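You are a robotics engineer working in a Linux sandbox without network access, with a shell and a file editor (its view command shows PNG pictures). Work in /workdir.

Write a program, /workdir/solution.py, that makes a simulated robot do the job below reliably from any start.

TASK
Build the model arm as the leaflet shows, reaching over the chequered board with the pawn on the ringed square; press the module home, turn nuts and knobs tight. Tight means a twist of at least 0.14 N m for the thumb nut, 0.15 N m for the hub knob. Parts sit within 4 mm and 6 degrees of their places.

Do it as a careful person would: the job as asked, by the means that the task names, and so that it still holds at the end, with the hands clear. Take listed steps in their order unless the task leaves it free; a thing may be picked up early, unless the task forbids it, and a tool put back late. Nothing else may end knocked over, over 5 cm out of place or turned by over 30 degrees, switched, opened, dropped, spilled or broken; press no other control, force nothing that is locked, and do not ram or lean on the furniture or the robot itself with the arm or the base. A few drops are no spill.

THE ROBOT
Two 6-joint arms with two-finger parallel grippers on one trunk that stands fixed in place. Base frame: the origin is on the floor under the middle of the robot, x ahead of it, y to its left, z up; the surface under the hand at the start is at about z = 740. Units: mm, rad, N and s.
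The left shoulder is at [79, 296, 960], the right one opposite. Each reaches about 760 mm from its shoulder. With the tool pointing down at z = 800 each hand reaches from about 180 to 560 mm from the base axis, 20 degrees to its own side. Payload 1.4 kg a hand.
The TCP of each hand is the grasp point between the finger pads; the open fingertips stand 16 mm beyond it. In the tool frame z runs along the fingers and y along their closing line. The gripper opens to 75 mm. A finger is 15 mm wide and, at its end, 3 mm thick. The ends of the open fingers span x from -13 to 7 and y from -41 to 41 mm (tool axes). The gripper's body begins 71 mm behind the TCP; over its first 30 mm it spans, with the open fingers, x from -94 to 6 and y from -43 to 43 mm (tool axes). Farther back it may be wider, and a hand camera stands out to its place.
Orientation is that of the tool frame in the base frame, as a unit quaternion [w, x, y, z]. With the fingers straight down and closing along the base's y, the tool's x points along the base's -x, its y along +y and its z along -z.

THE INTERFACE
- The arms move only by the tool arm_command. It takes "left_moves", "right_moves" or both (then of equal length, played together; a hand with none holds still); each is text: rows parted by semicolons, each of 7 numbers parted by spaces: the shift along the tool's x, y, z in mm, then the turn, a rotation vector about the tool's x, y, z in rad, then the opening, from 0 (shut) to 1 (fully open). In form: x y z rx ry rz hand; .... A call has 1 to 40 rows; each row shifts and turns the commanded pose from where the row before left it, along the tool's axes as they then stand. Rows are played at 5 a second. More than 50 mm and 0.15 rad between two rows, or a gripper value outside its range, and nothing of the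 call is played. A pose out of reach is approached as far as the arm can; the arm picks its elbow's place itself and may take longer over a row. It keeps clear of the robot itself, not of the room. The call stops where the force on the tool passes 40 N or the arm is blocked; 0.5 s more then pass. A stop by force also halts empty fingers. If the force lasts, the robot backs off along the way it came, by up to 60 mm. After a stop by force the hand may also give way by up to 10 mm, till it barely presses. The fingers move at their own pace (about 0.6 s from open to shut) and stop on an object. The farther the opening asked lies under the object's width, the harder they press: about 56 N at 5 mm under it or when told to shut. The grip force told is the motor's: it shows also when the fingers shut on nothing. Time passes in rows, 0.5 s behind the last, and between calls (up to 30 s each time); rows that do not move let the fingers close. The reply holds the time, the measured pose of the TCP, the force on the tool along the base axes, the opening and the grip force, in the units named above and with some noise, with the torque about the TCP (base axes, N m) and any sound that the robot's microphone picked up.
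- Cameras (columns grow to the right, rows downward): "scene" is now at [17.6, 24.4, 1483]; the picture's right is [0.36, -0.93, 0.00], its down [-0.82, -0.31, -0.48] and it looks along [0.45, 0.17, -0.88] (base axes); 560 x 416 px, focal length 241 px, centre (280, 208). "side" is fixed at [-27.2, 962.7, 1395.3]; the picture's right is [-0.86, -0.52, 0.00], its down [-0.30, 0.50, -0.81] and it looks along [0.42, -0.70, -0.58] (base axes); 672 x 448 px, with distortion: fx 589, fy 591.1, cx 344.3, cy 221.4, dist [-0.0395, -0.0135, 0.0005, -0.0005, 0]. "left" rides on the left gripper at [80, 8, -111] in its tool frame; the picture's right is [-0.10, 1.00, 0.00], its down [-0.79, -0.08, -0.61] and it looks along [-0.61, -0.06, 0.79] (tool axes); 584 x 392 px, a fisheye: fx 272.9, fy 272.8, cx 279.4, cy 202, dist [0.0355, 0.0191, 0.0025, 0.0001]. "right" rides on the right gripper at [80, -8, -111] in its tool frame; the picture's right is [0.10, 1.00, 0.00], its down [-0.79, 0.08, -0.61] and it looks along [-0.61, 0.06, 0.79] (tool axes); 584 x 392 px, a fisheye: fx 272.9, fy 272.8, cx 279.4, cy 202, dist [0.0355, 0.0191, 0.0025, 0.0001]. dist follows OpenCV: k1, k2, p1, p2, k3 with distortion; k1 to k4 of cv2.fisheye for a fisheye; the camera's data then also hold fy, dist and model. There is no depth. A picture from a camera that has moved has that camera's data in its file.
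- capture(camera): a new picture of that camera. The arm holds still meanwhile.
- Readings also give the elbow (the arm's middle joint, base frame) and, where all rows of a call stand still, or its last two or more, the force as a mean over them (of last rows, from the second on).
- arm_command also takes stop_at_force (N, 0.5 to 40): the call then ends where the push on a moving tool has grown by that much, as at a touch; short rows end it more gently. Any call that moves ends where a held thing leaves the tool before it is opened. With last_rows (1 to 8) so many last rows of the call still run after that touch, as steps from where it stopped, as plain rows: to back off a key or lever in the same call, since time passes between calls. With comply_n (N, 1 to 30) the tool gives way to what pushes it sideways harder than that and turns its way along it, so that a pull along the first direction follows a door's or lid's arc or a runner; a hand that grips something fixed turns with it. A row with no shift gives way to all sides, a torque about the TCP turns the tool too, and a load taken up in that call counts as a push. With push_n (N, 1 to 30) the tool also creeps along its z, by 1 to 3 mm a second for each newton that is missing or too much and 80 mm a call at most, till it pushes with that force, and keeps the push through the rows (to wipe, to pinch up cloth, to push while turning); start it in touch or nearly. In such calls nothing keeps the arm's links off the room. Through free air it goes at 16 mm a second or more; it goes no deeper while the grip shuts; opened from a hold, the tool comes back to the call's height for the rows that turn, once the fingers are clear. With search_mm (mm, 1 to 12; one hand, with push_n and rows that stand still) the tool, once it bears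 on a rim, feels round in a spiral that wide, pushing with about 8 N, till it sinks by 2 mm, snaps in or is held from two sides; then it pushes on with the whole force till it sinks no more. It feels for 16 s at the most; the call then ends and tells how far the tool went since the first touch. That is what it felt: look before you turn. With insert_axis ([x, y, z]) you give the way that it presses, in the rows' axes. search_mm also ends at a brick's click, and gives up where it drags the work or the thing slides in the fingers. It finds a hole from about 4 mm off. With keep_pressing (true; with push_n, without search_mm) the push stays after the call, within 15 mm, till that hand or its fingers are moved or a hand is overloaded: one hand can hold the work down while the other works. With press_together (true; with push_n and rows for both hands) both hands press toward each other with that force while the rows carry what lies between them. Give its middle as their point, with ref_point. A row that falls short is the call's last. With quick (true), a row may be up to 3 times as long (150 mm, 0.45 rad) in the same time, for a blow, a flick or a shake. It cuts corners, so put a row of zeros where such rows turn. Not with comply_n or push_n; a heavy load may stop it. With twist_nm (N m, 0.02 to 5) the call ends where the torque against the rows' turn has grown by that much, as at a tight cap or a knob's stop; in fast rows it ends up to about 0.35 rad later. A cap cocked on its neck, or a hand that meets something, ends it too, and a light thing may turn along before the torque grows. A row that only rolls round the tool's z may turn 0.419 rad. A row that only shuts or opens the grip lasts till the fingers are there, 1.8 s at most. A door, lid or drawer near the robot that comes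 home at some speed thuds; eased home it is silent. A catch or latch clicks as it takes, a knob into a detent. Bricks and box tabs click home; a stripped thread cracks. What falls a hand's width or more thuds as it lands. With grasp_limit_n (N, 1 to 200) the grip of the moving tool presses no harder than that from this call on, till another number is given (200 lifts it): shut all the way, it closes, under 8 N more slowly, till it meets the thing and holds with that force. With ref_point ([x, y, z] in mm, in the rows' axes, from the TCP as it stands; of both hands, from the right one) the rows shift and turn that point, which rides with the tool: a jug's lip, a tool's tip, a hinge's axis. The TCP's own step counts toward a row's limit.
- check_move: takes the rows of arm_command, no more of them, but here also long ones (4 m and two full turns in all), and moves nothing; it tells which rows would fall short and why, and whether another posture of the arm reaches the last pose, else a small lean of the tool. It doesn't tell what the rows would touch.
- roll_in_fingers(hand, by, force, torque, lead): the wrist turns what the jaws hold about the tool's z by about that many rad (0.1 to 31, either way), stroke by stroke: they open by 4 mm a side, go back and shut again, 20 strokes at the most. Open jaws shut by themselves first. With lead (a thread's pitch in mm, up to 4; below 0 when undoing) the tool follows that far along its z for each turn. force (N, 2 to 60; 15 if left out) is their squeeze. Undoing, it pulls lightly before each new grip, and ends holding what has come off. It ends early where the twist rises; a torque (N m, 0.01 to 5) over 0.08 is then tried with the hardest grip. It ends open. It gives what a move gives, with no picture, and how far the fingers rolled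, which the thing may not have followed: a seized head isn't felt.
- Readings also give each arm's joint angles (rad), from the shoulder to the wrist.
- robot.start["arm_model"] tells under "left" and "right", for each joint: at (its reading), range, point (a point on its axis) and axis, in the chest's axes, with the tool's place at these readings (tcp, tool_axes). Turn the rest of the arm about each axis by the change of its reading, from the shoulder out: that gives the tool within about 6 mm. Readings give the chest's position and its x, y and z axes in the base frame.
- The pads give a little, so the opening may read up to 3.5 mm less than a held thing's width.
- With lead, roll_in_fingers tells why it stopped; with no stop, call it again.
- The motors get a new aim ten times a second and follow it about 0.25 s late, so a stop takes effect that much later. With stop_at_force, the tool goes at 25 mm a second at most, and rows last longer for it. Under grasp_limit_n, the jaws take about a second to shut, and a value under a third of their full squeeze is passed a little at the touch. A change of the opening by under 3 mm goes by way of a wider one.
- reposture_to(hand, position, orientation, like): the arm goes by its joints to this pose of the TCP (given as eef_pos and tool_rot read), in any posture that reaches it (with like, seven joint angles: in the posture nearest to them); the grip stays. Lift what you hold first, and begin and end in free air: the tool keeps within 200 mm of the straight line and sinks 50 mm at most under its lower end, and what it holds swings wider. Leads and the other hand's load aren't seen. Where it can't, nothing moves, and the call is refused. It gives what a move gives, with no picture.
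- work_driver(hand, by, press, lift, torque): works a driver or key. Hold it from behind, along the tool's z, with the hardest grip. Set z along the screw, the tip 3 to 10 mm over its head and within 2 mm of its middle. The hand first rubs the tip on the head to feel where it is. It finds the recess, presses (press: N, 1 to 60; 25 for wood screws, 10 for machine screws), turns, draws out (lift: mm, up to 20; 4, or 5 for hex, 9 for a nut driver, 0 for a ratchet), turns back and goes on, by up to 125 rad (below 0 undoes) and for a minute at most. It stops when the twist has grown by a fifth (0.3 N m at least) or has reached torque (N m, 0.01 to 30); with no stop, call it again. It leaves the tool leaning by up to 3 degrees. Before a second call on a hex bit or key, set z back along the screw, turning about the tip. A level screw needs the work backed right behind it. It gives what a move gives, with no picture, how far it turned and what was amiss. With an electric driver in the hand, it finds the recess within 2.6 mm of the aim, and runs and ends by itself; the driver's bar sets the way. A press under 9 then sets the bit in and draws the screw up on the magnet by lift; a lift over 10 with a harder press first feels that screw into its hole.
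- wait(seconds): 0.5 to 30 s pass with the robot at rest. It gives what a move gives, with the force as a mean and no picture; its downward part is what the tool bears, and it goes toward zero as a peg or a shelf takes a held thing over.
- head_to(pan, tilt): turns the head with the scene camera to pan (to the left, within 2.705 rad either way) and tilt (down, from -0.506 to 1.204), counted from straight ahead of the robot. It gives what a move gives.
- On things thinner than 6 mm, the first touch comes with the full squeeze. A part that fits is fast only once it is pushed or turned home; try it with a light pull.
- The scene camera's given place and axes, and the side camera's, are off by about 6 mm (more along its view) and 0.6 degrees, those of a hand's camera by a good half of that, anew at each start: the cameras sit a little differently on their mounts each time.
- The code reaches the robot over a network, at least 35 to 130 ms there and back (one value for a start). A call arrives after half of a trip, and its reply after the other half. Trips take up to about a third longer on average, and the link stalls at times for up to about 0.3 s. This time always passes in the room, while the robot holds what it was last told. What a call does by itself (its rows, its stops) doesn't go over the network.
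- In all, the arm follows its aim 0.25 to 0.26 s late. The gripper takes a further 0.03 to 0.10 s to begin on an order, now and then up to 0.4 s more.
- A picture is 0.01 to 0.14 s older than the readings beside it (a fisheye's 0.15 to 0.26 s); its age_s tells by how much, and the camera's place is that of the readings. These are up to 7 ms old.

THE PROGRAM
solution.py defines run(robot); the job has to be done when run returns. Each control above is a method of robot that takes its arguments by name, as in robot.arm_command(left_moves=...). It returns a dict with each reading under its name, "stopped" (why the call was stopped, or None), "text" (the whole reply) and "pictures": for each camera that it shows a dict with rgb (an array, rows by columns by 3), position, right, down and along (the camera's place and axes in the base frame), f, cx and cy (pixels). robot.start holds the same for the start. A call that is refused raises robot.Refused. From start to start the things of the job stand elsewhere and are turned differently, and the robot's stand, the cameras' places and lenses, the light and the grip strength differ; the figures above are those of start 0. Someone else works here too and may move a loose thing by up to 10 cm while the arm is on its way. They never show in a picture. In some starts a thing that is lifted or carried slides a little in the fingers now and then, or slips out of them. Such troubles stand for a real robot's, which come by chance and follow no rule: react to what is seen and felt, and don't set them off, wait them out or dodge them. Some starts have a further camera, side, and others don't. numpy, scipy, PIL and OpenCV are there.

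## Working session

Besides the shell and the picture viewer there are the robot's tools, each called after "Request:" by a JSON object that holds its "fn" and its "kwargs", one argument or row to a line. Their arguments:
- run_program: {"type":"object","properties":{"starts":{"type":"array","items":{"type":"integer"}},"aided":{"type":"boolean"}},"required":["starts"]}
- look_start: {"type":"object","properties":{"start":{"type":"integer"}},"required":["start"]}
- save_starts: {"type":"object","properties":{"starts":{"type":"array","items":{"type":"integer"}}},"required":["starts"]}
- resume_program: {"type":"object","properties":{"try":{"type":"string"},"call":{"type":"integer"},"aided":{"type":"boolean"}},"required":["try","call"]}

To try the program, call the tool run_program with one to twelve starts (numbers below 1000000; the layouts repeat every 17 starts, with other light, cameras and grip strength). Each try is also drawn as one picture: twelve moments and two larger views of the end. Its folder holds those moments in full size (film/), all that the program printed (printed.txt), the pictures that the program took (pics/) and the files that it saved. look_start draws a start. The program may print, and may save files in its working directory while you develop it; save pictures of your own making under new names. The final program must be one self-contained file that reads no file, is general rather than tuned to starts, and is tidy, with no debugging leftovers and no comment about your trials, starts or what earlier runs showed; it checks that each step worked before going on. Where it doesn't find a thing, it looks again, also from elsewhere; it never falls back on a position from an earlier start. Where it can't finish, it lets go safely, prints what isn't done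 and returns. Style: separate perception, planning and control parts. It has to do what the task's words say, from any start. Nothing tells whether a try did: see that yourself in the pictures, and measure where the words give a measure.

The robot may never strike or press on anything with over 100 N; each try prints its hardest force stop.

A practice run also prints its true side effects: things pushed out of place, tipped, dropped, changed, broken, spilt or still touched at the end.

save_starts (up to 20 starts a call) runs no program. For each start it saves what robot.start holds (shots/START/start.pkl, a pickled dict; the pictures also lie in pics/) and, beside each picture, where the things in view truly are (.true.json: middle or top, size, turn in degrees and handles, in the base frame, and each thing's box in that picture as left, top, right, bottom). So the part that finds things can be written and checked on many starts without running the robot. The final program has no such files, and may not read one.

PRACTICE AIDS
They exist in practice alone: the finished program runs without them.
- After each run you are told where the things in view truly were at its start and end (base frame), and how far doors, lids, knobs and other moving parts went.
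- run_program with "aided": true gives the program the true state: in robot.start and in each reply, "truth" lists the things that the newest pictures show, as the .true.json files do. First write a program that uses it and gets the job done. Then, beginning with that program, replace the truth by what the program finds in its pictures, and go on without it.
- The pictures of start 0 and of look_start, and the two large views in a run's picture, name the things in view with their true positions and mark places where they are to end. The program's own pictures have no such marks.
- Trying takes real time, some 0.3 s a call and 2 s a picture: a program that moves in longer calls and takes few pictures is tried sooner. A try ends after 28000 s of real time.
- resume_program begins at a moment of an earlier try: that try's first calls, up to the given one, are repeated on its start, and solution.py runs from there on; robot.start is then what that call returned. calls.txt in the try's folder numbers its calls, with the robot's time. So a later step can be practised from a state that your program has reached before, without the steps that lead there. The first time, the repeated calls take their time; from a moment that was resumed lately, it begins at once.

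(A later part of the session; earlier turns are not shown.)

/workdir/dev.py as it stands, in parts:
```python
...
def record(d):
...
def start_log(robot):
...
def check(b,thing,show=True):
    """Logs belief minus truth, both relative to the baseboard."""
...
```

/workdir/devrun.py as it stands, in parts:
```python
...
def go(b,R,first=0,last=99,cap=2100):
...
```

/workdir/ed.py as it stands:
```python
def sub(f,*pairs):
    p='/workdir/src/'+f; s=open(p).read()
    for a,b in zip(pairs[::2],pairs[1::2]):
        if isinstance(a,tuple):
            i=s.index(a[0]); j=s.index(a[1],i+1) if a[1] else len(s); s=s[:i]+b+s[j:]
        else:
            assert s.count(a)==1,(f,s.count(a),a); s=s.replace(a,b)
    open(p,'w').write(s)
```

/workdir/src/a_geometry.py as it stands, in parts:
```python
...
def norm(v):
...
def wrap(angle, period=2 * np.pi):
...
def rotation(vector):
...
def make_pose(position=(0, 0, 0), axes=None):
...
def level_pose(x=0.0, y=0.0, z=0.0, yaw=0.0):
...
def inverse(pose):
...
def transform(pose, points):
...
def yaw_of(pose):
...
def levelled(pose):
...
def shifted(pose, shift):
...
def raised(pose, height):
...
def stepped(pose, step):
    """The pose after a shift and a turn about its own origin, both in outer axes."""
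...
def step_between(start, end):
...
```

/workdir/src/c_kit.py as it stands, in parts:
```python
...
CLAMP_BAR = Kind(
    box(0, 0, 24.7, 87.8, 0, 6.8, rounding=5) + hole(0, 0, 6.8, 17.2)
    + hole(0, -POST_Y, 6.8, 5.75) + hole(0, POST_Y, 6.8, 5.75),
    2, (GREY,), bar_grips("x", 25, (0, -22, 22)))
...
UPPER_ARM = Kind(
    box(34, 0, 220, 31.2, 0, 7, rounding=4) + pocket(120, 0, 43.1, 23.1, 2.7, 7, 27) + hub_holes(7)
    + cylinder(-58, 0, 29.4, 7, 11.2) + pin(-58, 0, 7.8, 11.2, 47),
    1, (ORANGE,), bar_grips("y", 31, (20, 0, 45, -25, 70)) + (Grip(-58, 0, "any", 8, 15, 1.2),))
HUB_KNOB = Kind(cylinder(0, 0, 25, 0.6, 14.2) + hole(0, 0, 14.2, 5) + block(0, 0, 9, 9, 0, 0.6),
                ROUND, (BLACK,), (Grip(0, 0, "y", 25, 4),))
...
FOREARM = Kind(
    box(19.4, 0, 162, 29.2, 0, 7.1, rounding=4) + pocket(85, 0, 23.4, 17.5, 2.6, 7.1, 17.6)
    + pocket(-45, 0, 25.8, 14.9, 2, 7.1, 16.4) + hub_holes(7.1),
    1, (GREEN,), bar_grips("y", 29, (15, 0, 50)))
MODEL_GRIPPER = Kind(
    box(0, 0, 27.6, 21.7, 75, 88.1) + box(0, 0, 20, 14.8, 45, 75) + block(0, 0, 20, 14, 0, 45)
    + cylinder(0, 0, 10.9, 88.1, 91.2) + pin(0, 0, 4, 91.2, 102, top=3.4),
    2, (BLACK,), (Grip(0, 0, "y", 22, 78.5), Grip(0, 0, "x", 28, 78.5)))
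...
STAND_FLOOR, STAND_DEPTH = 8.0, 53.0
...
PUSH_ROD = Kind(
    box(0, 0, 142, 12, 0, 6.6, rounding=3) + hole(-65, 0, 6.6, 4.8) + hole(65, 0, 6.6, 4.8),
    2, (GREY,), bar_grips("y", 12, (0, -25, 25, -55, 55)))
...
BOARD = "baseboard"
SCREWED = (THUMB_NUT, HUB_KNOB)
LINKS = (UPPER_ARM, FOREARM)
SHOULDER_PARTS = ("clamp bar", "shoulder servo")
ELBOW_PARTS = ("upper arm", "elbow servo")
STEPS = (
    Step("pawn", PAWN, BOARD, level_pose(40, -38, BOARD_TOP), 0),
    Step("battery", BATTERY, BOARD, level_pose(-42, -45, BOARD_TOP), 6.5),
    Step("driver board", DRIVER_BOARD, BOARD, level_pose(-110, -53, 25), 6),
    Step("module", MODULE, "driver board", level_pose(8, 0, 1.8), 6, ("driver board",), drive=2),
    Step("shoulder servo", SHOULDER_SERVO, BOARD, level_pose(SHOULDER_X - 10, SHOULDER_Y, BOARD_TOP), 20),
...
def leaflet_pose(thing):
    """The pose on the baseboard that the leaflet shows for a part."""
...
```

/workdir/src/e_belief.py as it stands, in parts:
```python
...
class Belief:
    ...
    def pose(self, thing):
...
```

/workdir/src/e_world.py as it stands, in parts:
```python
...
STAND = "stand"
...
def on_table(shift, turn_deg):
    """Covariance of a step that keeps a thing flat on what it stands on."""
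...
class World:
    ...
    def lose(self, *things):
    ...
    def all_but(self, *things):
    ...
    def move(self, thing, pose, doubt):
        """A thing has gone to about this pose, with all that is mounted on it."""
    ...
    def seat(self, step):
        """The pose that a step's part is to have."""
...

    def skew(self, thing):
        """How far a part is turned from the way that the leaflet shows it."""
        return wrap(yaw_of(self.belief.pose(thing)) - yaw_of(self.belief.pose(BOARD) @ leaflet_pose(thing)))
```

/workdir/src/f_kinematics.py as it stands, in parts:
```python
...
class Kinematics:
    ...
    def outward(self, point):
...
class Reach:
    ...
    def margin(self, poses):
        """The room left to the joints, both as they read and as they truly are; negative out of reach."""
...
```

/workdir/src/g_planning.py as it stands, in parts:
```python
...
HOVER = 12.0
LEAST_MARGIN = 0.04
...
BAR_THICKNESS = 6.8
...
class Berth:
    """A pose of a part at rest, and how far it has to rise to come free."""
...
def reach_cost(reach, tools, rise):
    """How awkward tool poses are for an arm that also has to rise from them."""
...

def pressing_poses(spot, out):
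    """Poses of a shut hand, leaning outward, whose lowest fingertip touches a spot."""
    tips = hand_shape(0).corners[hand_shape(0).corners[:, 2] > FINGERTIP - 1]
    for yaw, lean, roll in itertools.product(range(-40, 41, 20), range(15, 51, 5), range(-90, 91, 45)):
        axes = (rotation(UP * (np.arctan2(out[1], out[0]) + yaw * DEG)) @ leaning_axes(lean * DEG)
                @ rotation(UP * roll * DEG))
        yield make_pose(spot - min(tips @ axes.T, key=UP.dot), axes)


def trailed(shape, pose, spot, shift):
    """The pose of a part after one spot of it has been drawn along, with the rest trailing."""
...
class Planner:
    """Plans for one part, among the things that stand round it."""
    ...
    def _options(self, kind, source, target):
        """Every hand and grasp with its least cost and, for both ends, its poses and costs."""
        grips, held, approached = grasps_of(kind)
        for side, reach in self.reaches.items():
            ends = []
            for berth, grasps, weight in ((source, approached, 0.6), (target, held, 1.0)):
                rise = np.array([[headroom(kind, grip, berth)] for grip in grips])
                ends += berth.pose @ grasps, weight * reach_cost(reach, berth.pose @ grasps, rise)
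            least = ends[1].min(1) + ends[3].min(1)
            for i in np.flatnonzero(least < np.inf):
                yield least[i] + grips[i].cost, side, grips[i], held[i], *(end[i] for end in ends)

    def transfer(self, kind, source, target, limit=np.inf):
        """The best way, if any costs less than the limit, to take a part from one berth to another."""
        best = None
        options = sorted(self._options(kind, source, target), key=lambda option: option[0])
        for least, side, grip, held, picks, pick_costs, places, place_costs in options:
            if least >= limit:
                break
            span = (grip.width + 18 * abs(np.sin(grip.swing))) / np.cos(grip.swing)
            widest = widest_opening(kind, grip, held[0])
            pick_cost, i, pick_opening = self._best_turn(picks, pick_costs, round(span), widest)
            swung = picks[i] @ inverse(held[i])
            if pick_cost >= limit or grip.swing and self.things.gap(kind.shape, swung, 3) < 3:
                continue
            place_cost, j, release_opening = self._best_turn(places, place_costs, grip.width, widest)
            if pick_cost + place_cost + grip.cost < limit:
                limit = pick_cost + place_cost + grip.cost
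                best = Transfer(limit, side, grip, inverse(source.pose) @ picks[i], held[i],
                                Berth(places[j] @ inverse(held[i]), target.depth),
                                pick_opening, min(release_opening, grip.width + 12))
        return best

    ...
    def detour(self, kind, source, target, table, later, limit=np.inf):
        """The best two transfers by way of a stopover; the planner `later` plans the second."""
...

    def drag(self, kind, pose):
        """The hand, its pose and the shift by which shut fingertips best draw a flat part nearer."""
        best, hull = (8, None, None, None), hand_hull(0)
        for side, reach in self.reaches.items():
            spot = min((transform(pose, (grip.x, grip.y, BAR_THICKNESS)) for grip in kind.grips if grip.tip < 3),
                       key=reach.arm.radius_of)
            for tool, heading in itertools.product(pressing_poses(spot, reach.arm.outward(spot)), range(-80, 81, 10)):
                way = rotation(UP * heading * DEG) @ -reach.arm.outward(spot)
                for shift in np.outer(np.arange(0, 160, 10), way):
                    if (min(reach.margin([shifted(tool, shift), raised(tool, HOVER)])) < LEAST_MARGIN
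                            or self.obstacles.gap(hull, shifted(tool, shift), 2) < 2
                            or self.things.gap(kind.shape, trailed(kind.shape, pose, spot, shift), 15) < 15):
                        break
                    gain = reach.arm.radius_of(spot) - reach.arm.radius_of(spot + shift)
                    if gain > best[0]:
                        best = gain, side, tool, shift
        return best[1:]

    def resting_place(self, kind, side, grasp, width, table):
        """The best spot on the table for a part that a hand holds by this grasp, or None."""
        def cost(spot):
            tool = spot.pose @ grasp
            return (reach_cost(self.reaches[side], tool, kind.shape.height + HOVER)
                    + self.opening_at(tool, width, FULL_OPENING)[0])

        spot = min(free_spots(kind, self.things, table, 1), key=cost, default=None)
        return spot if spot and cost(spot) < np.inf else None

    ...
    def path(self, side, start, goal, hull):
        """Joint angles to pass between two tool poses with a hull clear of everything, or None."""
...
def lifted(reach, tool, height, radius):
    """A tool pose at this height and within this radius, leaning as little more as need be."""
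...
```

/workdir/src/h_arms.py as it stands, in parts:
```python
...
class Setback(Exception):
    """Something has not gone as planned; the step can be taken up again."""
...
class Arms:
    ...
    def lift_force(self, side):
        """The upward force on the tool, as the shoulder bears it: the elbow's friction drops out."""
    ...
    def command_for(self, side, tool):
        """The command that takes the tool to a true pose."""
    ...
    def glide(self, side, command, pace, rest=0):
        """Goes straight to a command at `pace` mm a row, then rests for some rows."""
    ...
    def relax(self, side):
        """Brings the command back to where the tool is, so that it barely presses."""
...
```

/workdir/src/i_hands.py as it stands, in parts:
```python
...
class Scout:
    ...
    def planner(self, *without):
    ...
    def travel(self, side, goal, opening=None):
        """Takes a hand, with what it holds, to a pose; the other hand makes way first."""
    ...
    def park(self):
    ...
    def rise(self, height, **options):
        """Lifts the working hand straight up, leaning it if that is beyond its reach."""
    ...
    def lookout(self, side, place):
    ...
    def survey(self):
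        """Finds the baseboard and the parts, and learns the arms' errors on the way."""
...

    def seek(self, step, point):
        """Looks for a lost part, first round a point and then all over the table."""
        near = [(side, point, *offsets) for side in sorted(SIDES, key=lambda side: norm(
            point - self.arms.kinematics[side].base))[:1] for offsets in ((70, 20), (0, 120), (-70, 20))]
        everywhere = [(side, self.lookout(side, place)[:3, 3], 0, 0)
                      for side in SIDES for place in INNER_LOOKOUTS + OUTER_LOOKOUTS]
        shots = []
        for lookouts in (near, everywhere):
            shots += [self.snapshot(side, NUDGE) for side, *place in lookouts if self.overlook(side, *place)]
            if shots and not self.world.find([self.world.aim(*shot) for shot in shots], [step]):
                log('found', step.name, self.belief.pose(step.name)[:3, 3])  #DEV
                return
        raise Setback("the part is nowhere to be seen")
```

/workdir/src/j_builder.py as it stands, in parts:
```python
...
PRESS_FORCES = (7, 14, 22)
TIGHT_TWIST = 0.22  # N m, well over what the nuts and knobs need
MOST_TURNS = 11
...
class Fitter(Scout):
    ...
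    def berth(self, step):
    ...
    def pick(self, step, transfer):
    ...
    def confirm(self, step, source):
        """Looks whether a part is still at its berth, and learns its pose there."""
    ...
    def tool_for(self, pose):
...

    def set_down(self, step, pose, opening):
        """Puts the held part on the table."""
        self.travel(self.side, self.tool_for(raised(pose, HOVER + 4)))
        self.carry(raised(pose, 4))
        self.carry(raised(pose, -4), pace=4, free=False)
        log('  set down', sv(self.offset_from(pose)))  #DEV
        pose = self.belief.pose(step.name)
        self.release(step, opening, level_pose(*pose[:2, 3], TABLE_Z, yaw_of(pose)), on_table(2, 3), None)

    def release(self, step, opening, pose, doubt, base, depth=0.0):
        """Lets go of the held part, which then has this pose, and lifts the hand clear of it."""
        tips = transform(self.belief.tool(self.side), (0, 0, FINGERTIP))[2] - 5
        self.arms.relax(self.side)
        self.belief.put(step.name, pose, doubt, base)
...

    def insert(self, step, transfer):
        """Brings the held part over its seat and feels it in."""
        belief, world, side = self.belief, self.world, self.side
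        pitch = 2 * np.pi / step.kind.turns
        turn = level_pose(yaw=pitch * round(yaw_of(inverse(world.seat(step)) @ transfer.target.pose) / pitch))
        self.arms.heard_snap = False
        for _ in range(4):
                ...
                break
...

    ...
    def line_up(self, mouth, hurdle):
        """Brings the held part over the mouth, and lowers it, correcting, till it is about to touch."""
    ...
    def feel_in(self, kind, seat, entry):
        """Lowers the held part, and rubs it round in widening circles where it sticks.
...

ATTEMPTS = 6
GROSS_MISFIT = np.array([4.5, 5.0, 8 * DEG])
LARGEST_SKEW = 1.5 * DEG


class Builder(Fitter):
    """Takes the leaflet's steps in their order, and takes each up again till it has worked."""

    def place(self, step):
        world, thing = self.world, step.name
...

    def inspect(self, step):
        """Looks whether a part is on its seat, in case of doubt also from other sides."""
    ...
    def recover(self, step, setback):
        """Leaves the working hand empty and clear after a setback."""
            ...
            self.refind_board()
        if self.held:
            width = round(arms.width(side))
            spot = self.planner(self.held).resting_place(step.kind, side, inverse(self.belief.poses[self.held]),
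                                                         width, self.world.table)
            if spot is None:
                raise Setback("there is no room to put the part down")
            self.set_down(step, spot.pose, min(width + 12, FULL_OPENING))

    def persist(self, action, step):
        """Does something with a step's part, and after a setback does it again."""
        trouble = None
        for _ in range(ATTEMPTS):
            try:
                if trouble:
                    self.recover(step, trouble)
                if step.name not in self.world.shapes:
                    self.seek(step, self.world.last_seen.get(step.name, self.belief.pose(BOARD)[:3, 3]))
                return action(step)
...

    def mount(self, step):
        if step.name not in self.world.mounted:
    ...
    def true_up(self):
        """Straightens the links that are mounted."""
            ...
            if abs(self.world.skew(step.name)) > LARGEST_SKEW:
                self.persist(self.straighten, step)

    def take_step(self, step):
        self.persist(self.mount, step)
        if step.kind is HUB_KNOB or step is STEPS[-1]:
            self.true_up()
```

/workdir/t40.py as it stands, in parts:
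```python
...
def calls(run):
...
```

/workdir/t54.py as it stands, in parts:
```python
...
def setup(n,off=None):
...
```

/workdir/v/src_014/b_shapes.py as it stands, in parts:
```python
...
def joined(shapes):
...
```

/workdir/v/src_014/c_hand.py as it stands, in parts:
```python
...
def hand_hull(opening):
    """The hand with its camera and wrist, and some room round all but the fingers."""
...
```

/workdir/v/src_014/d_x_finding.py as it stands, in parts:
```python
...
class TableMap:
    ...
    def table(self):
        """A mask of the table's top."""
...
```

```bash
cd /workdir; cat > t56.py <<'E'
from t54 import *
for off in (0,):
  b=setup(5,off); P=shifted(b.belief.pose('push rod'),(3,0,0)); pl=b.planner('push rod'); k=PUSH_ROD; H=hand_hull(0)
  print(b.world.scenery.solids[0].round()[:4], [s.mean(0).round() for s in b.world.scenery.solids[1:]])
  for side,re in pl.reaches.items():
    spot=min((transform(P,(x,0,6.8)) for x in (-55,55)),key=re.arm.radius_of); out=re.arm.outward(spot)
    for h in range(-90,91,15):
        o=[]; way=rotation(UP*h*DEG)@-out
        for L in range(20,241,20):
            Q=trailed(k.shape,P,spot,way*L)
            if pl.things.gap(k.shape,Q,10)<10: break
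            t=pl.transfer(k,Berth(Q),Berth(shifted(Q,-out*150+UP*150)))
            T=np.array(list(pressing_poses(spot+way*L,re.arm.outward(spot+way*L)))); T=T[re.margin(T)>.04]; n=sum(pl.obstacles.gap(H,x,2)>=2 for x in T)
            o.append('%s/%d'%('%.1f'%t.cost if t else '-',n))
        print(side,way[:2],*o)
E
time python t56.py
```

```text
[[ 931.  202. 1004.]
 [ 796.  208.  738.]
 [ 774. -213.  739.]
 [ 908. -220. 1005.]] [array([ 640., -299.,  770.])]
left [0.36 0.93] -/1 -/0 -/0 -/1 -/3 -/5 -/1 -/4 -/4 -/2 -/2 -/0
left [0.11 0.99] -/2 -/1 -/0 -/2 -/6 -/14
left [-0.15  0.99] -/1 -/1 -/1 5.5/2 5.0/10 4.4/24 3.8/37
left [-0.4   0.92] -/3 -/3 -/2 6.6/2
left [-0.63  0.78] -/3 -/4 -/4
left [-0.81  0.59] -/3 -/8
left [-0.93  0.36] -/6 -/11
left [-0.99  0.11] -/7
left [-0.99 -0.15] -/6
left [-0.92 -0.4 ] -/8 -/10
left [-0.78 -0.63] -/10 -/6
left [-0.59 -0.81] -/7 -/9
left [-0.36 -0.93] -/5 -/4
right [-0.34  0.94] -/4 -/4 -/2 -/2 -/2 -/1 -/0
right [-0.57  0.82] -/8 -/9 -/8 -/9
right [-0.76  0.65] -/8 -/13 5.9/12
right [-0.9   0.43] -/6 -/12 5.5/20
right [-0.98  0.18] -/9 -/20
right [-1.   -0.08] -/11 -/18
right [-0.94 -0.34] -/12 5.1/17 -/16
right [-0.82 -0.57] -/12 5.7/16 -/12
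right [-0.65 -0.76] -/10 -/14 4.8/8 3.7/3 -/9 5.3/2
right [-0.43 -0.9 ] -/6 6.0/12 5.7/11 -/0 4.0/1 3.7/0 4.5/2 3.5/4 2.8/7 2.3/7
right [-0.18 -0.98] -/7 -/11 -/9 5.8/6 5.3/7 4.7/4 3.5/6 3.7/8 3.5/7 3.5/3
right [ 0.08 -1.  ] -/8 -/7 -/5 -/4 -/4 -/6 -/5 -/4 -/1 -/0 -/0 -/0
right [ 0.34 -0.94] -/3 -/3 -/1 -/2
real	0m27.186s
user	0m26.596s
sys	0m0.543s
```

```bash
cd /workdir; python - <<'E'
from ed import sub
sub('g_planning.py',
('    def drag(self, kind','    def resting_place'),
'''    def drag(self, kind, pose):
        """The hand, its pose and the shift by which shut fingertips best draw a bar into reach."""
        best, hull = (np.inf, None, None, None), hand_hull(0)
        for side, reach in self.reaches.items():
            spot = min((transform(pose, (grip.x, grip.y, BAR_THICKNESS)) for grip in kind.grips if grip.swing),
                       key=reach.arm.radius_of)
            out = reach.arm.outward(spot)
            starts = [tool for tool in pressing_poses(spot, out) if reach_cost(reach, tool, HOVER) < np.inf
                      and self.obstacles.gap(hull, tool, 3) >= 3]
            for heading in np.arange(-90, 91, 15) * DEG:
                tools = starts
                for shift in np.outer(np.arange(20, 200, 20), rotation(UP * heading) @ -out):
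                    tools = [tool for tool in tools if reach.margin(shifted(tool, shift)) > LEAST_MARGIN
                             and self.obstacles.gap(hull, shifted(tool, shift), 3) >= 3]
                    end = trailed(kind.shape, pose, spot, shift)
                    if not tools or self.things.gap(kind.shape, end, 10) < 10:
                        break
                    pickup = self.transfer(kind, Berth(end), None, best[0] - norm(shift) / 100)
                    if pickup:
                        best = (pickup.cost + norm(shift) / 100, side,
                                min(tools, key=lambda tool: reach_cost(reach, tool, HOVER)), shift)
        return best[1:]

''',
'''            for berth, grasps, weight in ((source, approached, 0.6), (target, held, 1.0)):
''','''            for berth, grasps, weight in ((source, approached, 0.6),
                                          (target, held, 1.0) if target else (source, approached, 1.0)):
''',
'''        """The best way, if any costs less than the limit, to take a part from one berth to another."""
''','''        """The best way, if any costs less than the limit, to take a part from one berth to another.

        With no target, it is the best way to pick the part up.
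        """
''',
'Berth(places[j] @ inverse(held[i]), target.depth)','Berth(places[j] @ inverse(held[i]), (target or source).depth)')
E
cat > t56.py <<'E'
from t54 import *
for off in (0,-3,3):
  b=setup(5,off); Q=shifted(b.belief.pose('push rod'),(3,0,0)); pl=b.planner('push rod'); t0=time.time()
  side,tool,shift=pl.drag(PUSH_ROD,Q); print(off,side,shift,side and tool[:3,2],side and tool[:3,0],time.time()-t0)
for n in range(12):
  b=setup(n); w=b.world; B=b.belief.pose(BOARD); o=[]; t0=time.time()
  for i,st in list(enumerate(STEPS))[1:]:
    early=[s for s in STEPS[:i]]
    re={s:b.belief.reach(s) for s in SIDES}
    later=Planner(re,w.all_but(st.name,*[s.name for s in early])+joined(s.kind.shape.at(B@leaflet_pose(s.name)) for s in early))
    src=b.berth(st); a=b.planner(st.name).transfer(st.kind,src,None); c=later.transfer(st.kind,src,None)
    d=later.transfer(st.kind,src,Berth(B@leaflet_pose(st.name),st.entry+st.hurdle))
    def way(c): return c and later.path(c.side,raised(src.pose@c.approach,src.depth+HOVER+4),b.lookout(c.side,PARKED),hand_hull(c.grip.width)+st.kind.shape.at(inverse(c.grasp))) is not None
    f=lambda t:'%.1f'%t.cost if t else '-'
    if not c or not a or c.cost>a.cost+.5 or c.cost>3 or not way(c) or d and not way(d): o.append('%d: %s %s %s %s %s'%(i,f(a),f(c),f(d),way(c),way(d)))
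  print(n,o,round(time.time()-t0))
E
time python t56.py
```

```text
0 right [-32.84 -22.83   0.  ] [ 0.67  0.24 -0.71] [ 0.34 -0.94 -0.  ] 8.206409692764282
-3 None None None None 4.3157641887664795
3 right [-37.63 -13.55   0.  ] [ 0.77 -0.   -0.64] [-0.45  0.71 -0.54] 10.408408403396606
0 [] 5
1 [] 3
2 ['19: 3.1 4.1 4.4 True True'] 3
3 [] 3
4 [] 3
5 ['19: - - - None None'] 3
6 ['19: 1.3 1.9 2.6 True True'] 3
7 [] 3
8 ['19: 3.5 4.0 4.2 True True'] 3
9 ['19: 3.1 4.9 4.6 True True'] 5
10 ['19: 0.2 2.8 2.8 True True'] 5
11 ['19: 2.6 - - None None'] 6
real	1m9.207s
user	1m8.530s
sys	0m0.462s
```

```bash
cd /workdir; python - <<'E'
from ed import sub
sub('g_planning.py',
('    def drag(self, kind','    def resting_place'),
'''    def drag(self, kind, pose):
        """The hand and its first and last pose for the next stroke that draws a bar into reach."""
        best = np.inf, None, None, None
        for side, reach in self.reaches.items():
            spot = min((transform(pose, (grip.x, grip.y, BAR_THICKNESS)) for grip in kind.grips if grip.swing),
                       key=reach.arm.radius_of)
            for heading in np.arange(-90, 91, 15) * DEG:
                way = rotation(UP * heading) @ -reach.arm.outward(spot)
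                for effort, end, stroke in self._drags_along(reach, kind, pose, spot, way):
                    pickup = self.transfer(kind, Berth(end), None, best[0] - effort)
                    if pickup:
                        best = pickup.cost + effort, side, *stroke
        return best[1:]

    def _drags_along(self, reach, kind, pose, spot, way):
        """Ever longer drags of a spot under the fingertips: effort, the part's pose, the first stroke."""
        tools = np.array(list(pressing_poses(spot, reach.arm.outward(spot))))

        def free_at(length):
            return np.array([reach_cost(reach, tool, HOVER) < np.inf and self.obstacles.gap(hand_hull(0), tool, 2) >= 2
                             for tool in make_pose(way * length) @ tools])

        strokes, stroke = 1, None
        usable = before = free_at(0)
        for length in range(20, 200, 20):
            end, here = trailed(kind.shape, pose, spot, way * length), free_at(length)
            if not (usable & here).any():
                strokes, usable = strokes + 1, before
            usable, before = usable & here, here
            if not usable.any() or self.things.gap(kind.shape, end, 10) < 10:
                return
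            if strokes == 1:
                stroke = tools[usable][0], shifted(tools[usable][0], way * length)
            yield length / 200 + 0.3 * strokes, end, stroke

''',
'for yaw, lean, roll in itertools.product(range(-40, 41, 20), range(15, 51, 5), range(-90, 91, 45)):',
'for lean, yaw, roll in itertools.product((20, 30, 36, 41, 45, 48, 51), range(-40, 41, 20), range(-90, 91, 30)):')
E
cat > t56.py <<'E'
from t54 import *
for off in (0,-3,3):
  b=setup(5,off); Q=shifted(b.belief.pose('push rod'),(3,0,0)); pl=b.planner('push rod')
  for k in range(6):
    t0=time.time(); side,a,e=pl.drag(PUSH_ROD,Q)
    if not side: print(off,'stuck'); break
    spot=min((transform(Q,(x,0,6.8)) for x in (-55,55)),key=pl.reaches[side].arm.radius_of)
    Q=trailed(PUSH_ROD.shape,Q,spot,e[:3,3]-a[:3,3]); t=pl.transfer(PUSH_ROD,Berth(Q),None)
    print(off,side,e[:3,3]-a[:3,3],a[:3,2],a[:3,0],t and t.cost,round(time.time()-t0))
    if t and t.cost<4.2: break
E
time python t56.py
```

```text
0 right [-10.62 -59.05   0.  ] [ 0.67  0.24 -0.71] [ 0.34 -0.94 -0.  ] None 50
0 right [  0.44 -60.     0.  ] [ 0.65 -0.05 -0.75] [-0.31  0.89 -0.33] 4.281181280677125 27
0 right [-13.4  -37.69   0.  ] [ 0.7   0.13 -0.71] [-0.51 -0.6  -0.61] 3.508678377086743 24
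-3 right [-16.42 -11.42   0.  ] [ 0.54  0.45 -0.71] [ 0.64 -0.77 -0.  ] None 30
-3 right [-16.51 -11.29   0.  ] [ 0.51  0.42 -0.75] [ 0.63 -0.77 -0.  ] 6.696866820449148 29
-3 right [-17.97   8.79   0.  ] [ 0.71 -0.01 -0.71] [-0.6   0.51 -0.61] 8.13449647678912 26
-3 stuck
3 right [-37.63 -13.55   0.  ] [ 0.5   0.42 -0.75] [ 0.64 -0.77 -0.  ] 4.998879604627103 56
3 right [-17.03 -36.19   0.  ] [ 0.55  0.2  -0.81] [ 0.34 -0.94 -0.  ] 4.077675817188327 39
real	5m2.225s
user	5m1.119s
sys	0m0.846s
```

```bash
cd /workdir; python - <<'E'
from ed import sub
sub('g_planning.py',
('        def free_at(length):','        strokes, stroke = 1'),
'''        def free_at(length, among):
            poses = make_pose(way * length) @ tools
            return np.array([possible and self.obstacles.gap(hand_hull(0), tool, 2) >= 2
                             for tool, possible in zip(poses, among & (reach.margin(poses) > LEAST_MARGIN))])

''',
('        strokes, stroke = 1','            if not usable.any() or self.things'),
'''        strokes, stroke, usable = 0, None, False
        for length in range(20, 200, 20):
            end, usable = trailed(kind.shape, pose, spot, way * length), free_at(length, usable)
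            if not usable.any():
                strokes, usable = strokes + 1, free_at(length - 20, free_at(length, True))
''')
sub('j_builder.py',
('    def set_down(self','    def release(self'),
'''    def set_down(self, step, berth, opening):
        """Puts the held part on the table or back into its stand."""
        self.travel(self.side, self.tool_for(raised(berth.pose, berth.depth + HOVER + 4)))
        self.line_up(raised(berth.pose, berth.depth), 0)
        self.feel_in(step.kind, berth.pose, berth.depth)
        pose = levelled(self.belief.pose(step.name))
        self.release(step, opening, raised(pose, berth.pose[2, 3] - pose[2, 3]), on_table(2, 3), None)

    def draw_nearer(self, step):
        """Draws a bar that lies out of reach some way over the table, under the shut fingertips."""
        arms, source = self.arms, self.berth(step)
        side, first, last = self.planner(step.name).drag(step.kind, source.pose)
        if not side:
            raise Setback("no hand can reach it")
        log(' drag', side, last[:3, 3] - first[:3, 3], first[:3, 2], first[:3, 0])  #DEV
        self.travel(side, lifted(self.belief.reach(side), first, first[2, 3] + HOVER, np.inf), 0)
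        self.confirm(step, source)
        first, last = (self.belief.pose(step.name) @ inverse(source.pose) @ tool for tool in (first, last))
        with contextlib.suppress(OutOfReach):
            for height in (6, 3, 2):
                arms.move(side, raised(first, height))
            push = DRAG_FORCE * arms.sag(side, transform(first, UP * FINGERTIP))
            for tool in (first, last):
                arms.glide(side, stepped(arms.command_for(side, tool), push), 5)
                log('  drag', sv(step_between(tool, self.belief.tool(side))), arms.lift_force(side))  #DEV
                check(self, step.name)  #DEV
        arms.relax(side)
        self.rise(20)
        self.belief.put(step.name, shifted(source.pose, last[:3, 3] - first[:3, 3]), on_table(10, 10))
        self.world.lose(step.name)
        self.seek(step)

''',
'TIGHT_TWIST = 0.22','DRAG_FORCE = 2.5\nTIGHT_TWIST = 0.22',
('    def place(self, step):','    def inspect(self'),
'''    def planner_when_due(self, step):
        """A planner for a step's part, with the parts of all earlier steps in their places."""
        earlier = [other for other in STEPS[:STEPS.index(step)] if other.name not in self.world.mounted]
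        planner = self.planner(step.name, *(other.name for other in earlier))
        model = joined(other.kind.shape.at(self.world.leaflet_seat(other.name)) for other in earlier)
        return Planner(planner.reaches, planner.things + model)

    def fetch(self, step):
        """Brings a part nearer beforehand if the growing model would make it hard to pick up."""
        kind, thing = step.kind, step.name
        target = Berth(self.world.leaflet_seat(thing), step.entry + step.hurdle)
        for _ in range(MOST_DRAGS):
            source, now, later = self.berth(step), self.planner(thing), self.planner_when_due(step)
            pickup = now.transfer(kind, source, None)
            if later.transfer(kind, source, None, min(pickup.cost + 0.5 if pickup else np.inf, HARD_PICKUP)):
                return
            if kind in BARS and not (pickup and pickup.cost < HARD_PICKUP):
                self.draw_nearer(step)
                continue
            for leg in now.detour(kind, source, target, self.world.table, later)[:1]:
                log('== fetch', thing, leg.side, leg.cost, leg.grip, leg.target.pose[:3, 3])  #DEV
                self.pick(step, leg)
                self.set_down(step, leg.target, leg.release_opening)
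            return

    def place(self, step):
        world, thing = self.world, step.name
        for _ in range(MOST_DRAGS):
            target = Berth(world.seat(step), step.entry + step.hurdle)
            route = self.planner(thing).route(step.kind, self.berth(step), target, world.table)
            log('==', thing, [(t.side, round(t.cost, 1), tuple(round(x, 2) if isinstance(x, float) else x for x in vars(t.grip).values()), round(np.arcsin(-t.grasp[2, 0]) / DEG)) for t in route])  #DEV
            if route:
                self.pick(step, route[0])
                if len(route) == 1:
                    return self.insert(step, route[0])
                self.set_down(step, route[0].target, route[0].release_opening)
            elif step.kind in BARS:
                self.draw_nearer(step)
            else:
                break
        raise Setback("no hand can take it to its place")

''',
('        if self.held:\n            width = round','    def persist'),
'''        if self.held:
            self.put_aside(step)

    def put_aside(self, step):
        """Puts the held part down where it can be picked up anew."""
        width = round(self.arms.width(self.side))
        if step.kind is MODEL_GRIPPER and STAND in self.world.shapes:
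            spot = Berth(raised(self.belief.pose(STAND), STAND_FLOOR), STAND_DEPTH)
            spot.pose = spot.pose @ nearest_turn(step.kind, spot.pose, self.belief.pose(self.held))
        else:
            spot = self.planner(self.held).resting_place(
                step.kind, self.side, inverse(self.belief.poses[self.held]), width, self.world.table)
        if spot is None:
            raise Setback("there is no room to put the part down")
        self.set_down(step, spot, min(width + 12, FULL_OPENING))

''',
'self.seek(step, self.world.last_seen.get(step.name, self.belief.pose(BOARD)[:3, 3]))','self.seek(step)',
('        pitch = 2 * np.pi / step.kind.turns','        self.arms.heard_snap = False'),
'        turn = nearest_turn(step.kind, world.seat(step), transfer.target.pose)\n',
'ATTEMPTS = 6\n','ATTEMPTS = 6\nMOST_DRAGS = 7\nHARD_PICKUP = 4.5\n',
('    def take_step(self',None),
'''    def take_step(self, step):
        if step is STEPS[0] or step.kind is UPPER_ARM:
            for later in STEPS[STEPS.index(step) + 1:]:
                self.persist(self.fetch, later, needed=False)
        self.persist(self.mount, step)
        if step.kind is HUB_KNOB or step is STEPS[-1]:
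            self.true_up()
''')
sub('g_planning.py','def pressing_poses(','''def nearest_turn(kind, seat, pose):
    """The turn that leaves a part looking the same on its seat, and brings it nearest to a pose."""
    pitch = 2 * np.pi / kind.turns
    return level_pose(yaw=pitch * round(yaw_of(inverse(seat) @ pose) / pitch))


def pressing_poses(''')
sub('c_kit.py','LINKS = (UPPER_ARM, FOREARM)\n','LINKS = (UPPER_ARM, FOREARM)\nBARS = (*LINKS, CLAMP_BAR, PUSH_ROD)\n')
sub('i_hands.py',('    def seek(self, step, point):','        near = [(side'),'''    def seek(self, step):
        """Looks for a lost part, first round where it was last seen and then all over the table."""
        point = self.world.last_seen.get(step.name, self.belief.pose(BOARD)[:3, 3])
''')
sub('e_world.py',('    def skew(self',None),'''    def leaflet_seat(self, thing):
        return self.belief.pose(BOARD) @ leaflet_pose(thing)

    def skew(self, thing):
        """How far a part is turned from the way that the leaflet shows it."""
        return wrap(yaw_of(self.belief.pose(thing)) - yaw_of(self.leaflet_seat(thing)))
''')
E
grep -n "left the tool" runs/00[3-9]*/log.txt runs/01*/log.txt | cut -c1-120 | head -20; python lg.py 014:3 791-812 | grep -v "see base" | head -40
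```

```text
runs/009_start6/log.txt:5:6 t236   TEXT stopped in row 4 (left hand): the held thing left the tool; the commanded pose i
runs/014_start1/log.txt:398:416 t711   TEXT stopped in row 8 (left hand): the held thing left the tool; the commanded po
runs/014_start1/log.txt:405:421 t719   TEXT stopped in row 5 (left hand): the held thing left the tool; the commanded po
runs/014_start10/log.txt:364:372 t816   TEXT stopped in row 20 (left hand): the held thing left the tool; the commanded 
runs/014_start10/log.txt:578:552 t1193   TEXT stopped in row 1 (left hand): the held thing left the tool; the commanded 
runs/014_start10/log.txt:579:552 t1193 SETBACK shoulder knob stopped in row 1 (left hand): the held thing left the tool;
runs/014_start10/log.txt:3412:2536 t3723   TEXT stopped in row 19 (right hand): the held thing left the tool; the comman
runs/014_start10/log.txt:3422:2541 t3733   TEXT stopped in row 9 (right hand): the held thing left the tool; the command
runs/014_start10/log.txt:3433:2546 t3746   TEXT stopped in row 15 (right hand): the held thing left the tool; the comman
runs/014_start10/log.txt:3443:2551 t3758   TEXT stopped in row 19 (right hand): the held thing left the tool; the comman
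runs/014_start10/log.txt:3453:2556 t3768   TEXT stopped in row 6 (right hand): the held thing left the tool; the command
runs/014_start11/log.txt:502:531 t971   TEXT stopped in row 8 (left hand): the held thing left the tool; the commanded p
runs/014_start11/log.txt:503:531 t971 SETBACK second thumb nut stopped in row 8 (left hand): the held thing left the too
runs/014_start2/log.txt:701:702 t1450   TEXT stopped in row 12 (left hand): the held thing left the tool; the commanded 
runs/014_start2/log.txt:721:712 t1469   TEXT stopped in row 10 (left hand): the held thing left the tool; the commanded 
runs/014_start2/log.txt:740:722 t1487   TEXT stopped in row 7 (left hand): the held thing left the tool; the commanded p
runs/014_start2/log.txt:749:727 t1496   TEXT stopped in row 7 (left hand): the held thing left the tool; the commanded p
runs/014_start2/log.txt:758:732 t1505   TEXT stopped in row 9 (left hand): the held thing left the tool; the commanded p
runs/014_start2/log.txt:767:737 t1514   TEXT stopped in row 10 (left hand): the held thing left the tool; the commanded 
runs/014_start2/log.txt:1028:965 t1957   TEXT stopped in row 7 (right hand): the held thing left the tool; the commanded
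791 TEXT left hand out of reach, approached as far as the arm can: row 6 (row 6: joint 4 at its end (1 is at the shoulder); short by 8 mm and 0 rad)
791 SETBACK second counterweight a pose was out of reach
794 set down [-1.3 -.7 .3 0 .1 -.1]
797 == second counterweight [('left', (.0), (0, 0, 'y', 30, 4, 0, 0, .0), 0)]
799 see second counterweight .74/.74 n118 s4 [-1.4 -.1 2.5 .1 .1 0]
800 descend [.1 -.1 8.6 -.1 .1 -.1] .5
801 descend [.3 -.8 3.8 -.1 .2 -0] .2
802 descend [.2 -.5 .8 -.1 .1 -0] 1.4
803 shut 29.9 30 [0 -.6 .4 .1 -.1 .2]
805 TEXT stopped in row 7 (left hand): the held thing left the tool; the commanded pose is now the measured one
805 SETBACK second counterweight stopped in row 7 (left hand): the held thing left the tool; the commanded pose is now the measured one
```

```bash
cd /workdir; python - <<'E'
from ed import sub
sub('j_builder.py',
'    def mount(self, step):','''    def attempt(self, action, step):
        """Does something that the job can go on without."""
        try:
            self.persist(action, step)
        except Setback as setback:
            self.recover(step, setback)

    def mount(self, step):''',
'self.persist(self.straighten, step)','self.attempt(self.straighten, step)',
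('    def take_step(self',None),
'''    def take_step(self, step):
        if step is STEPS[0] or step.kind is UPPER_ARM:
            for later in STEPS[STEPS.index(step) + 1:]:
                if later.name in self.world.shapes:
                    self.attempt(self.fetch, later)
        self.persist(self.mount, step)
        if step.kind is HUB_KNOB or step is STEPS[-1]:
            self.true_up()

    def withdraw(self, step, setback):
        """Puts down what is held and takes the hands clear, as far as that can be done."""
        for action in (lambda: self.recover(step, setback), self.park):
            try:
                action()
            except Setback as trouble:
                print(f"Could not withdraw fully: {trouble}.")


def run(robot):
    builder, remaining = Builder(robot), list(STEPS)
    try:
        builder.survey()
        while remaining:
            builder.take_step(remaining[0])
            print(f"In place: {remaining.pop(0).name}.")
        builder.park()
        print("The model arm is built.")
    except Setback as setback:
        print(f"Stopped: {setback}. Not done: {', '.join(step.name for step in remaining) or 'parking'}.")
        builder.withdraw(STEP_OF.get(builder.held, STEPS[-1]), setback)
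''')
E
cat > build.py <<'E'
import glob,re
parts=[]
for f in sorted(glob.glob('/workdir/src/*.py')):
    parts.append(''.join(l for l in open(f) if '#DEV' not in l).strip('\n')+'\n')
s='\n\n'.join(parts); open('/workdir/solution.py','w').write(s); compile(s,'s','exec'); print(len(s.split('\n')),'lines; longest',max(map(len,s.split('\n'))))
E
python build.py; time python fake.py 6 11 2>&1 | grep -v stroke | tail
```

```text
2605 lines; longest 118
6 t 884.9999999999994 67 499 cpu 22.015376806259155
11 t 900.9999999999994 68 510 cpu 20.39127254486084
real	0m43.285s
user	0m42.911s
sys	0m0.196s
```

```bash
cd /workdir; python lg.py 014:11 526-536 | head -20; cat > t57.py <<'E'
from t40 import *
for run,n in (('014_start11',531),('014_start3',805)):
    for c in calls(run):
        if n-2<=c['n']<=n: print(c['n'],round(c['t'],1),len(c['P']),c['P'][0][:3,3],c['P'][-1][:3,3],'at',c['R'][:3,3],'top',max(p[2,3] for p in c['P']).round())
E
python t57.py; ls runs/014_start11 | head -5; ls runs/014_start11/film | tail -3; python lg.py 014:3 805-830 'found|truth' | head
```

```text
526 descend [.2 -0 8.6 -.1 -.1 0] .5
527 descend [-.6 .2 3.1 -.2 .3 0] 1
528 descend [1.1 -.5 -.1 .1 -.1 -0] -1
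529 shut 19.6 21 [.1 -.1 -1.4 -0 -.3 0]
531 TEXT stopped in row 8 (left hand): the held thing left the tool; the commanded pose is now the measured one
531 SETBACK second thumb nut stopped in row 8 (left hand): the held thing left the tool; the commanded pose is now the measured one
535 see baseboard .80/.80 n931 s4 [.9 -.4 .3 -0 -.1 -.1]
529 968.1 2 [424.37 333.18 752.65] [424.37 333.18 752.65] at [432.  331.1 758.1] top 753.0
530 969.0 3 [424.37 333.18 752.65] [424.04 333.19 770.47] at [429.  329.6 770.8] top 770.0
531 971.2 16 [424.04 333.19 770.47] [507.97 218.36 853.77] at [452.1 315.7 869.3] top 868.0
803 1555.2 2 [297.02 300.42 756.76] [297.02 300.42 756.76] at [299.8 297.3 760.9] top 757.0
804 1556.2 3 [297.02 300.42 756.76] [296.76 300.08 775.6 ] at [296.7 297.5 774.4] top 776.0
805 1558.3 25 [296.76 300.08 775.6 ] [478.03 314.46 901.73] at [301.1 298.2 906.1] top 922.0
calls.txt
errs.pkl
film
film.png
fits.pkl
09_973s.png
10_1140s.png
11_1339s.png
813 found second counterweight [302.5 294.3 740]
822 truth second counterweight err [.9 .1 1 0] in board [-137.7 47.2 151] yaw -142 tilt 2 board [427, 175] -92
```

```bash
cd /workdir; python - <<'E'
from dev import *
st,R=record('runs/014_start11')
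C=[c for c in R if c['name']=='capture' and 531<c['n']<580]
print([(c['n'],c['kw']['camera']) for c in C])
I=[cv2.imread(c['file']) for c in C[:3]+C[7:8]]
cv2.imwrite('v/a.png',np.vstack([np.hstack(I[:2]),np.hstack(I[2:4])]))
E
```

```text
[(535, 'left'), (537, 'left'), (539, 'left'), (541, 'left'), (543, 'left'), (545, 'left'), (547, 'left'), (549, 'left'), (551, 'left'), (553, 'left'), (555, 'left'), (557, 'left'), (560, 'right'), (562, 'right'), (564, 'right'), (566, 'right'), (568, 'right'), (570, 'right'), (572, 'right'), (574, 'right'), (576, 'right')]
```

View /workdir/v/a.png

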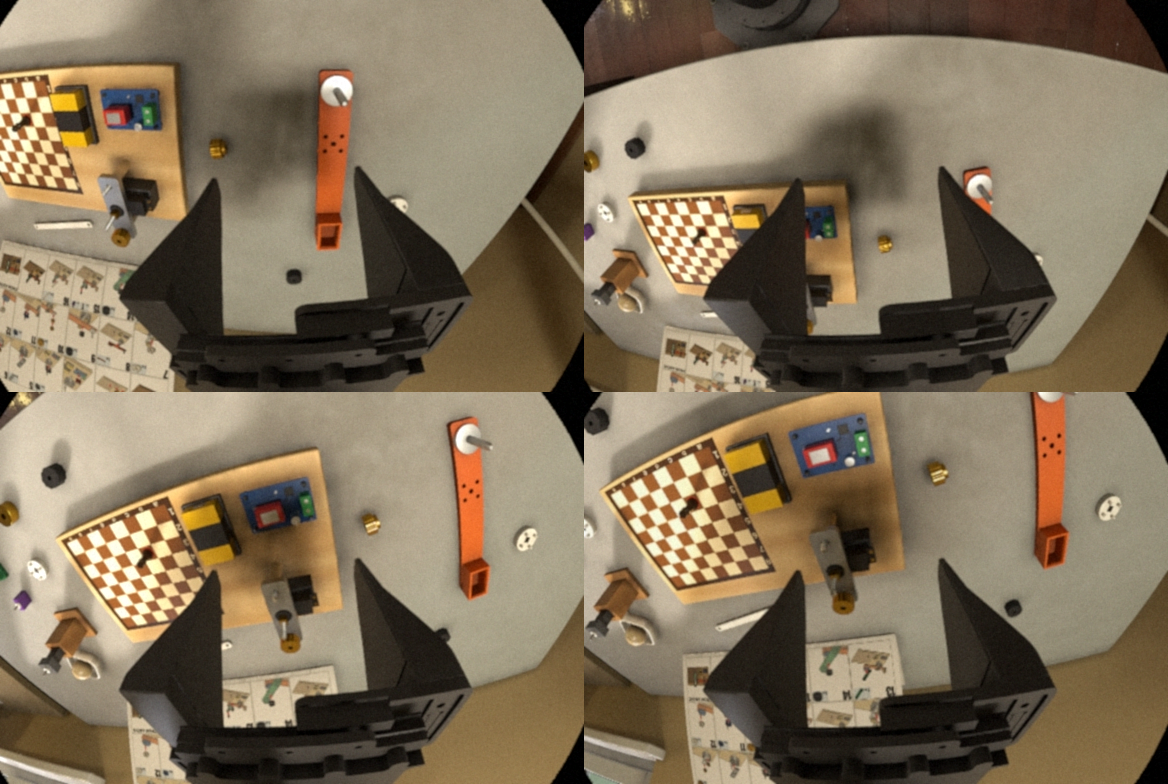

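```bash
cd /workdir; cp -r src v/src_021; cat > solution.py <<'E'
import sys; sys.path.insert(0,'/workdir')
from devrun import *
def run(robot):
    R=start_log(robot); b=Builder(R); b.survey(); go(b,R,cap=2000)
E
```

```text
(no output)
```

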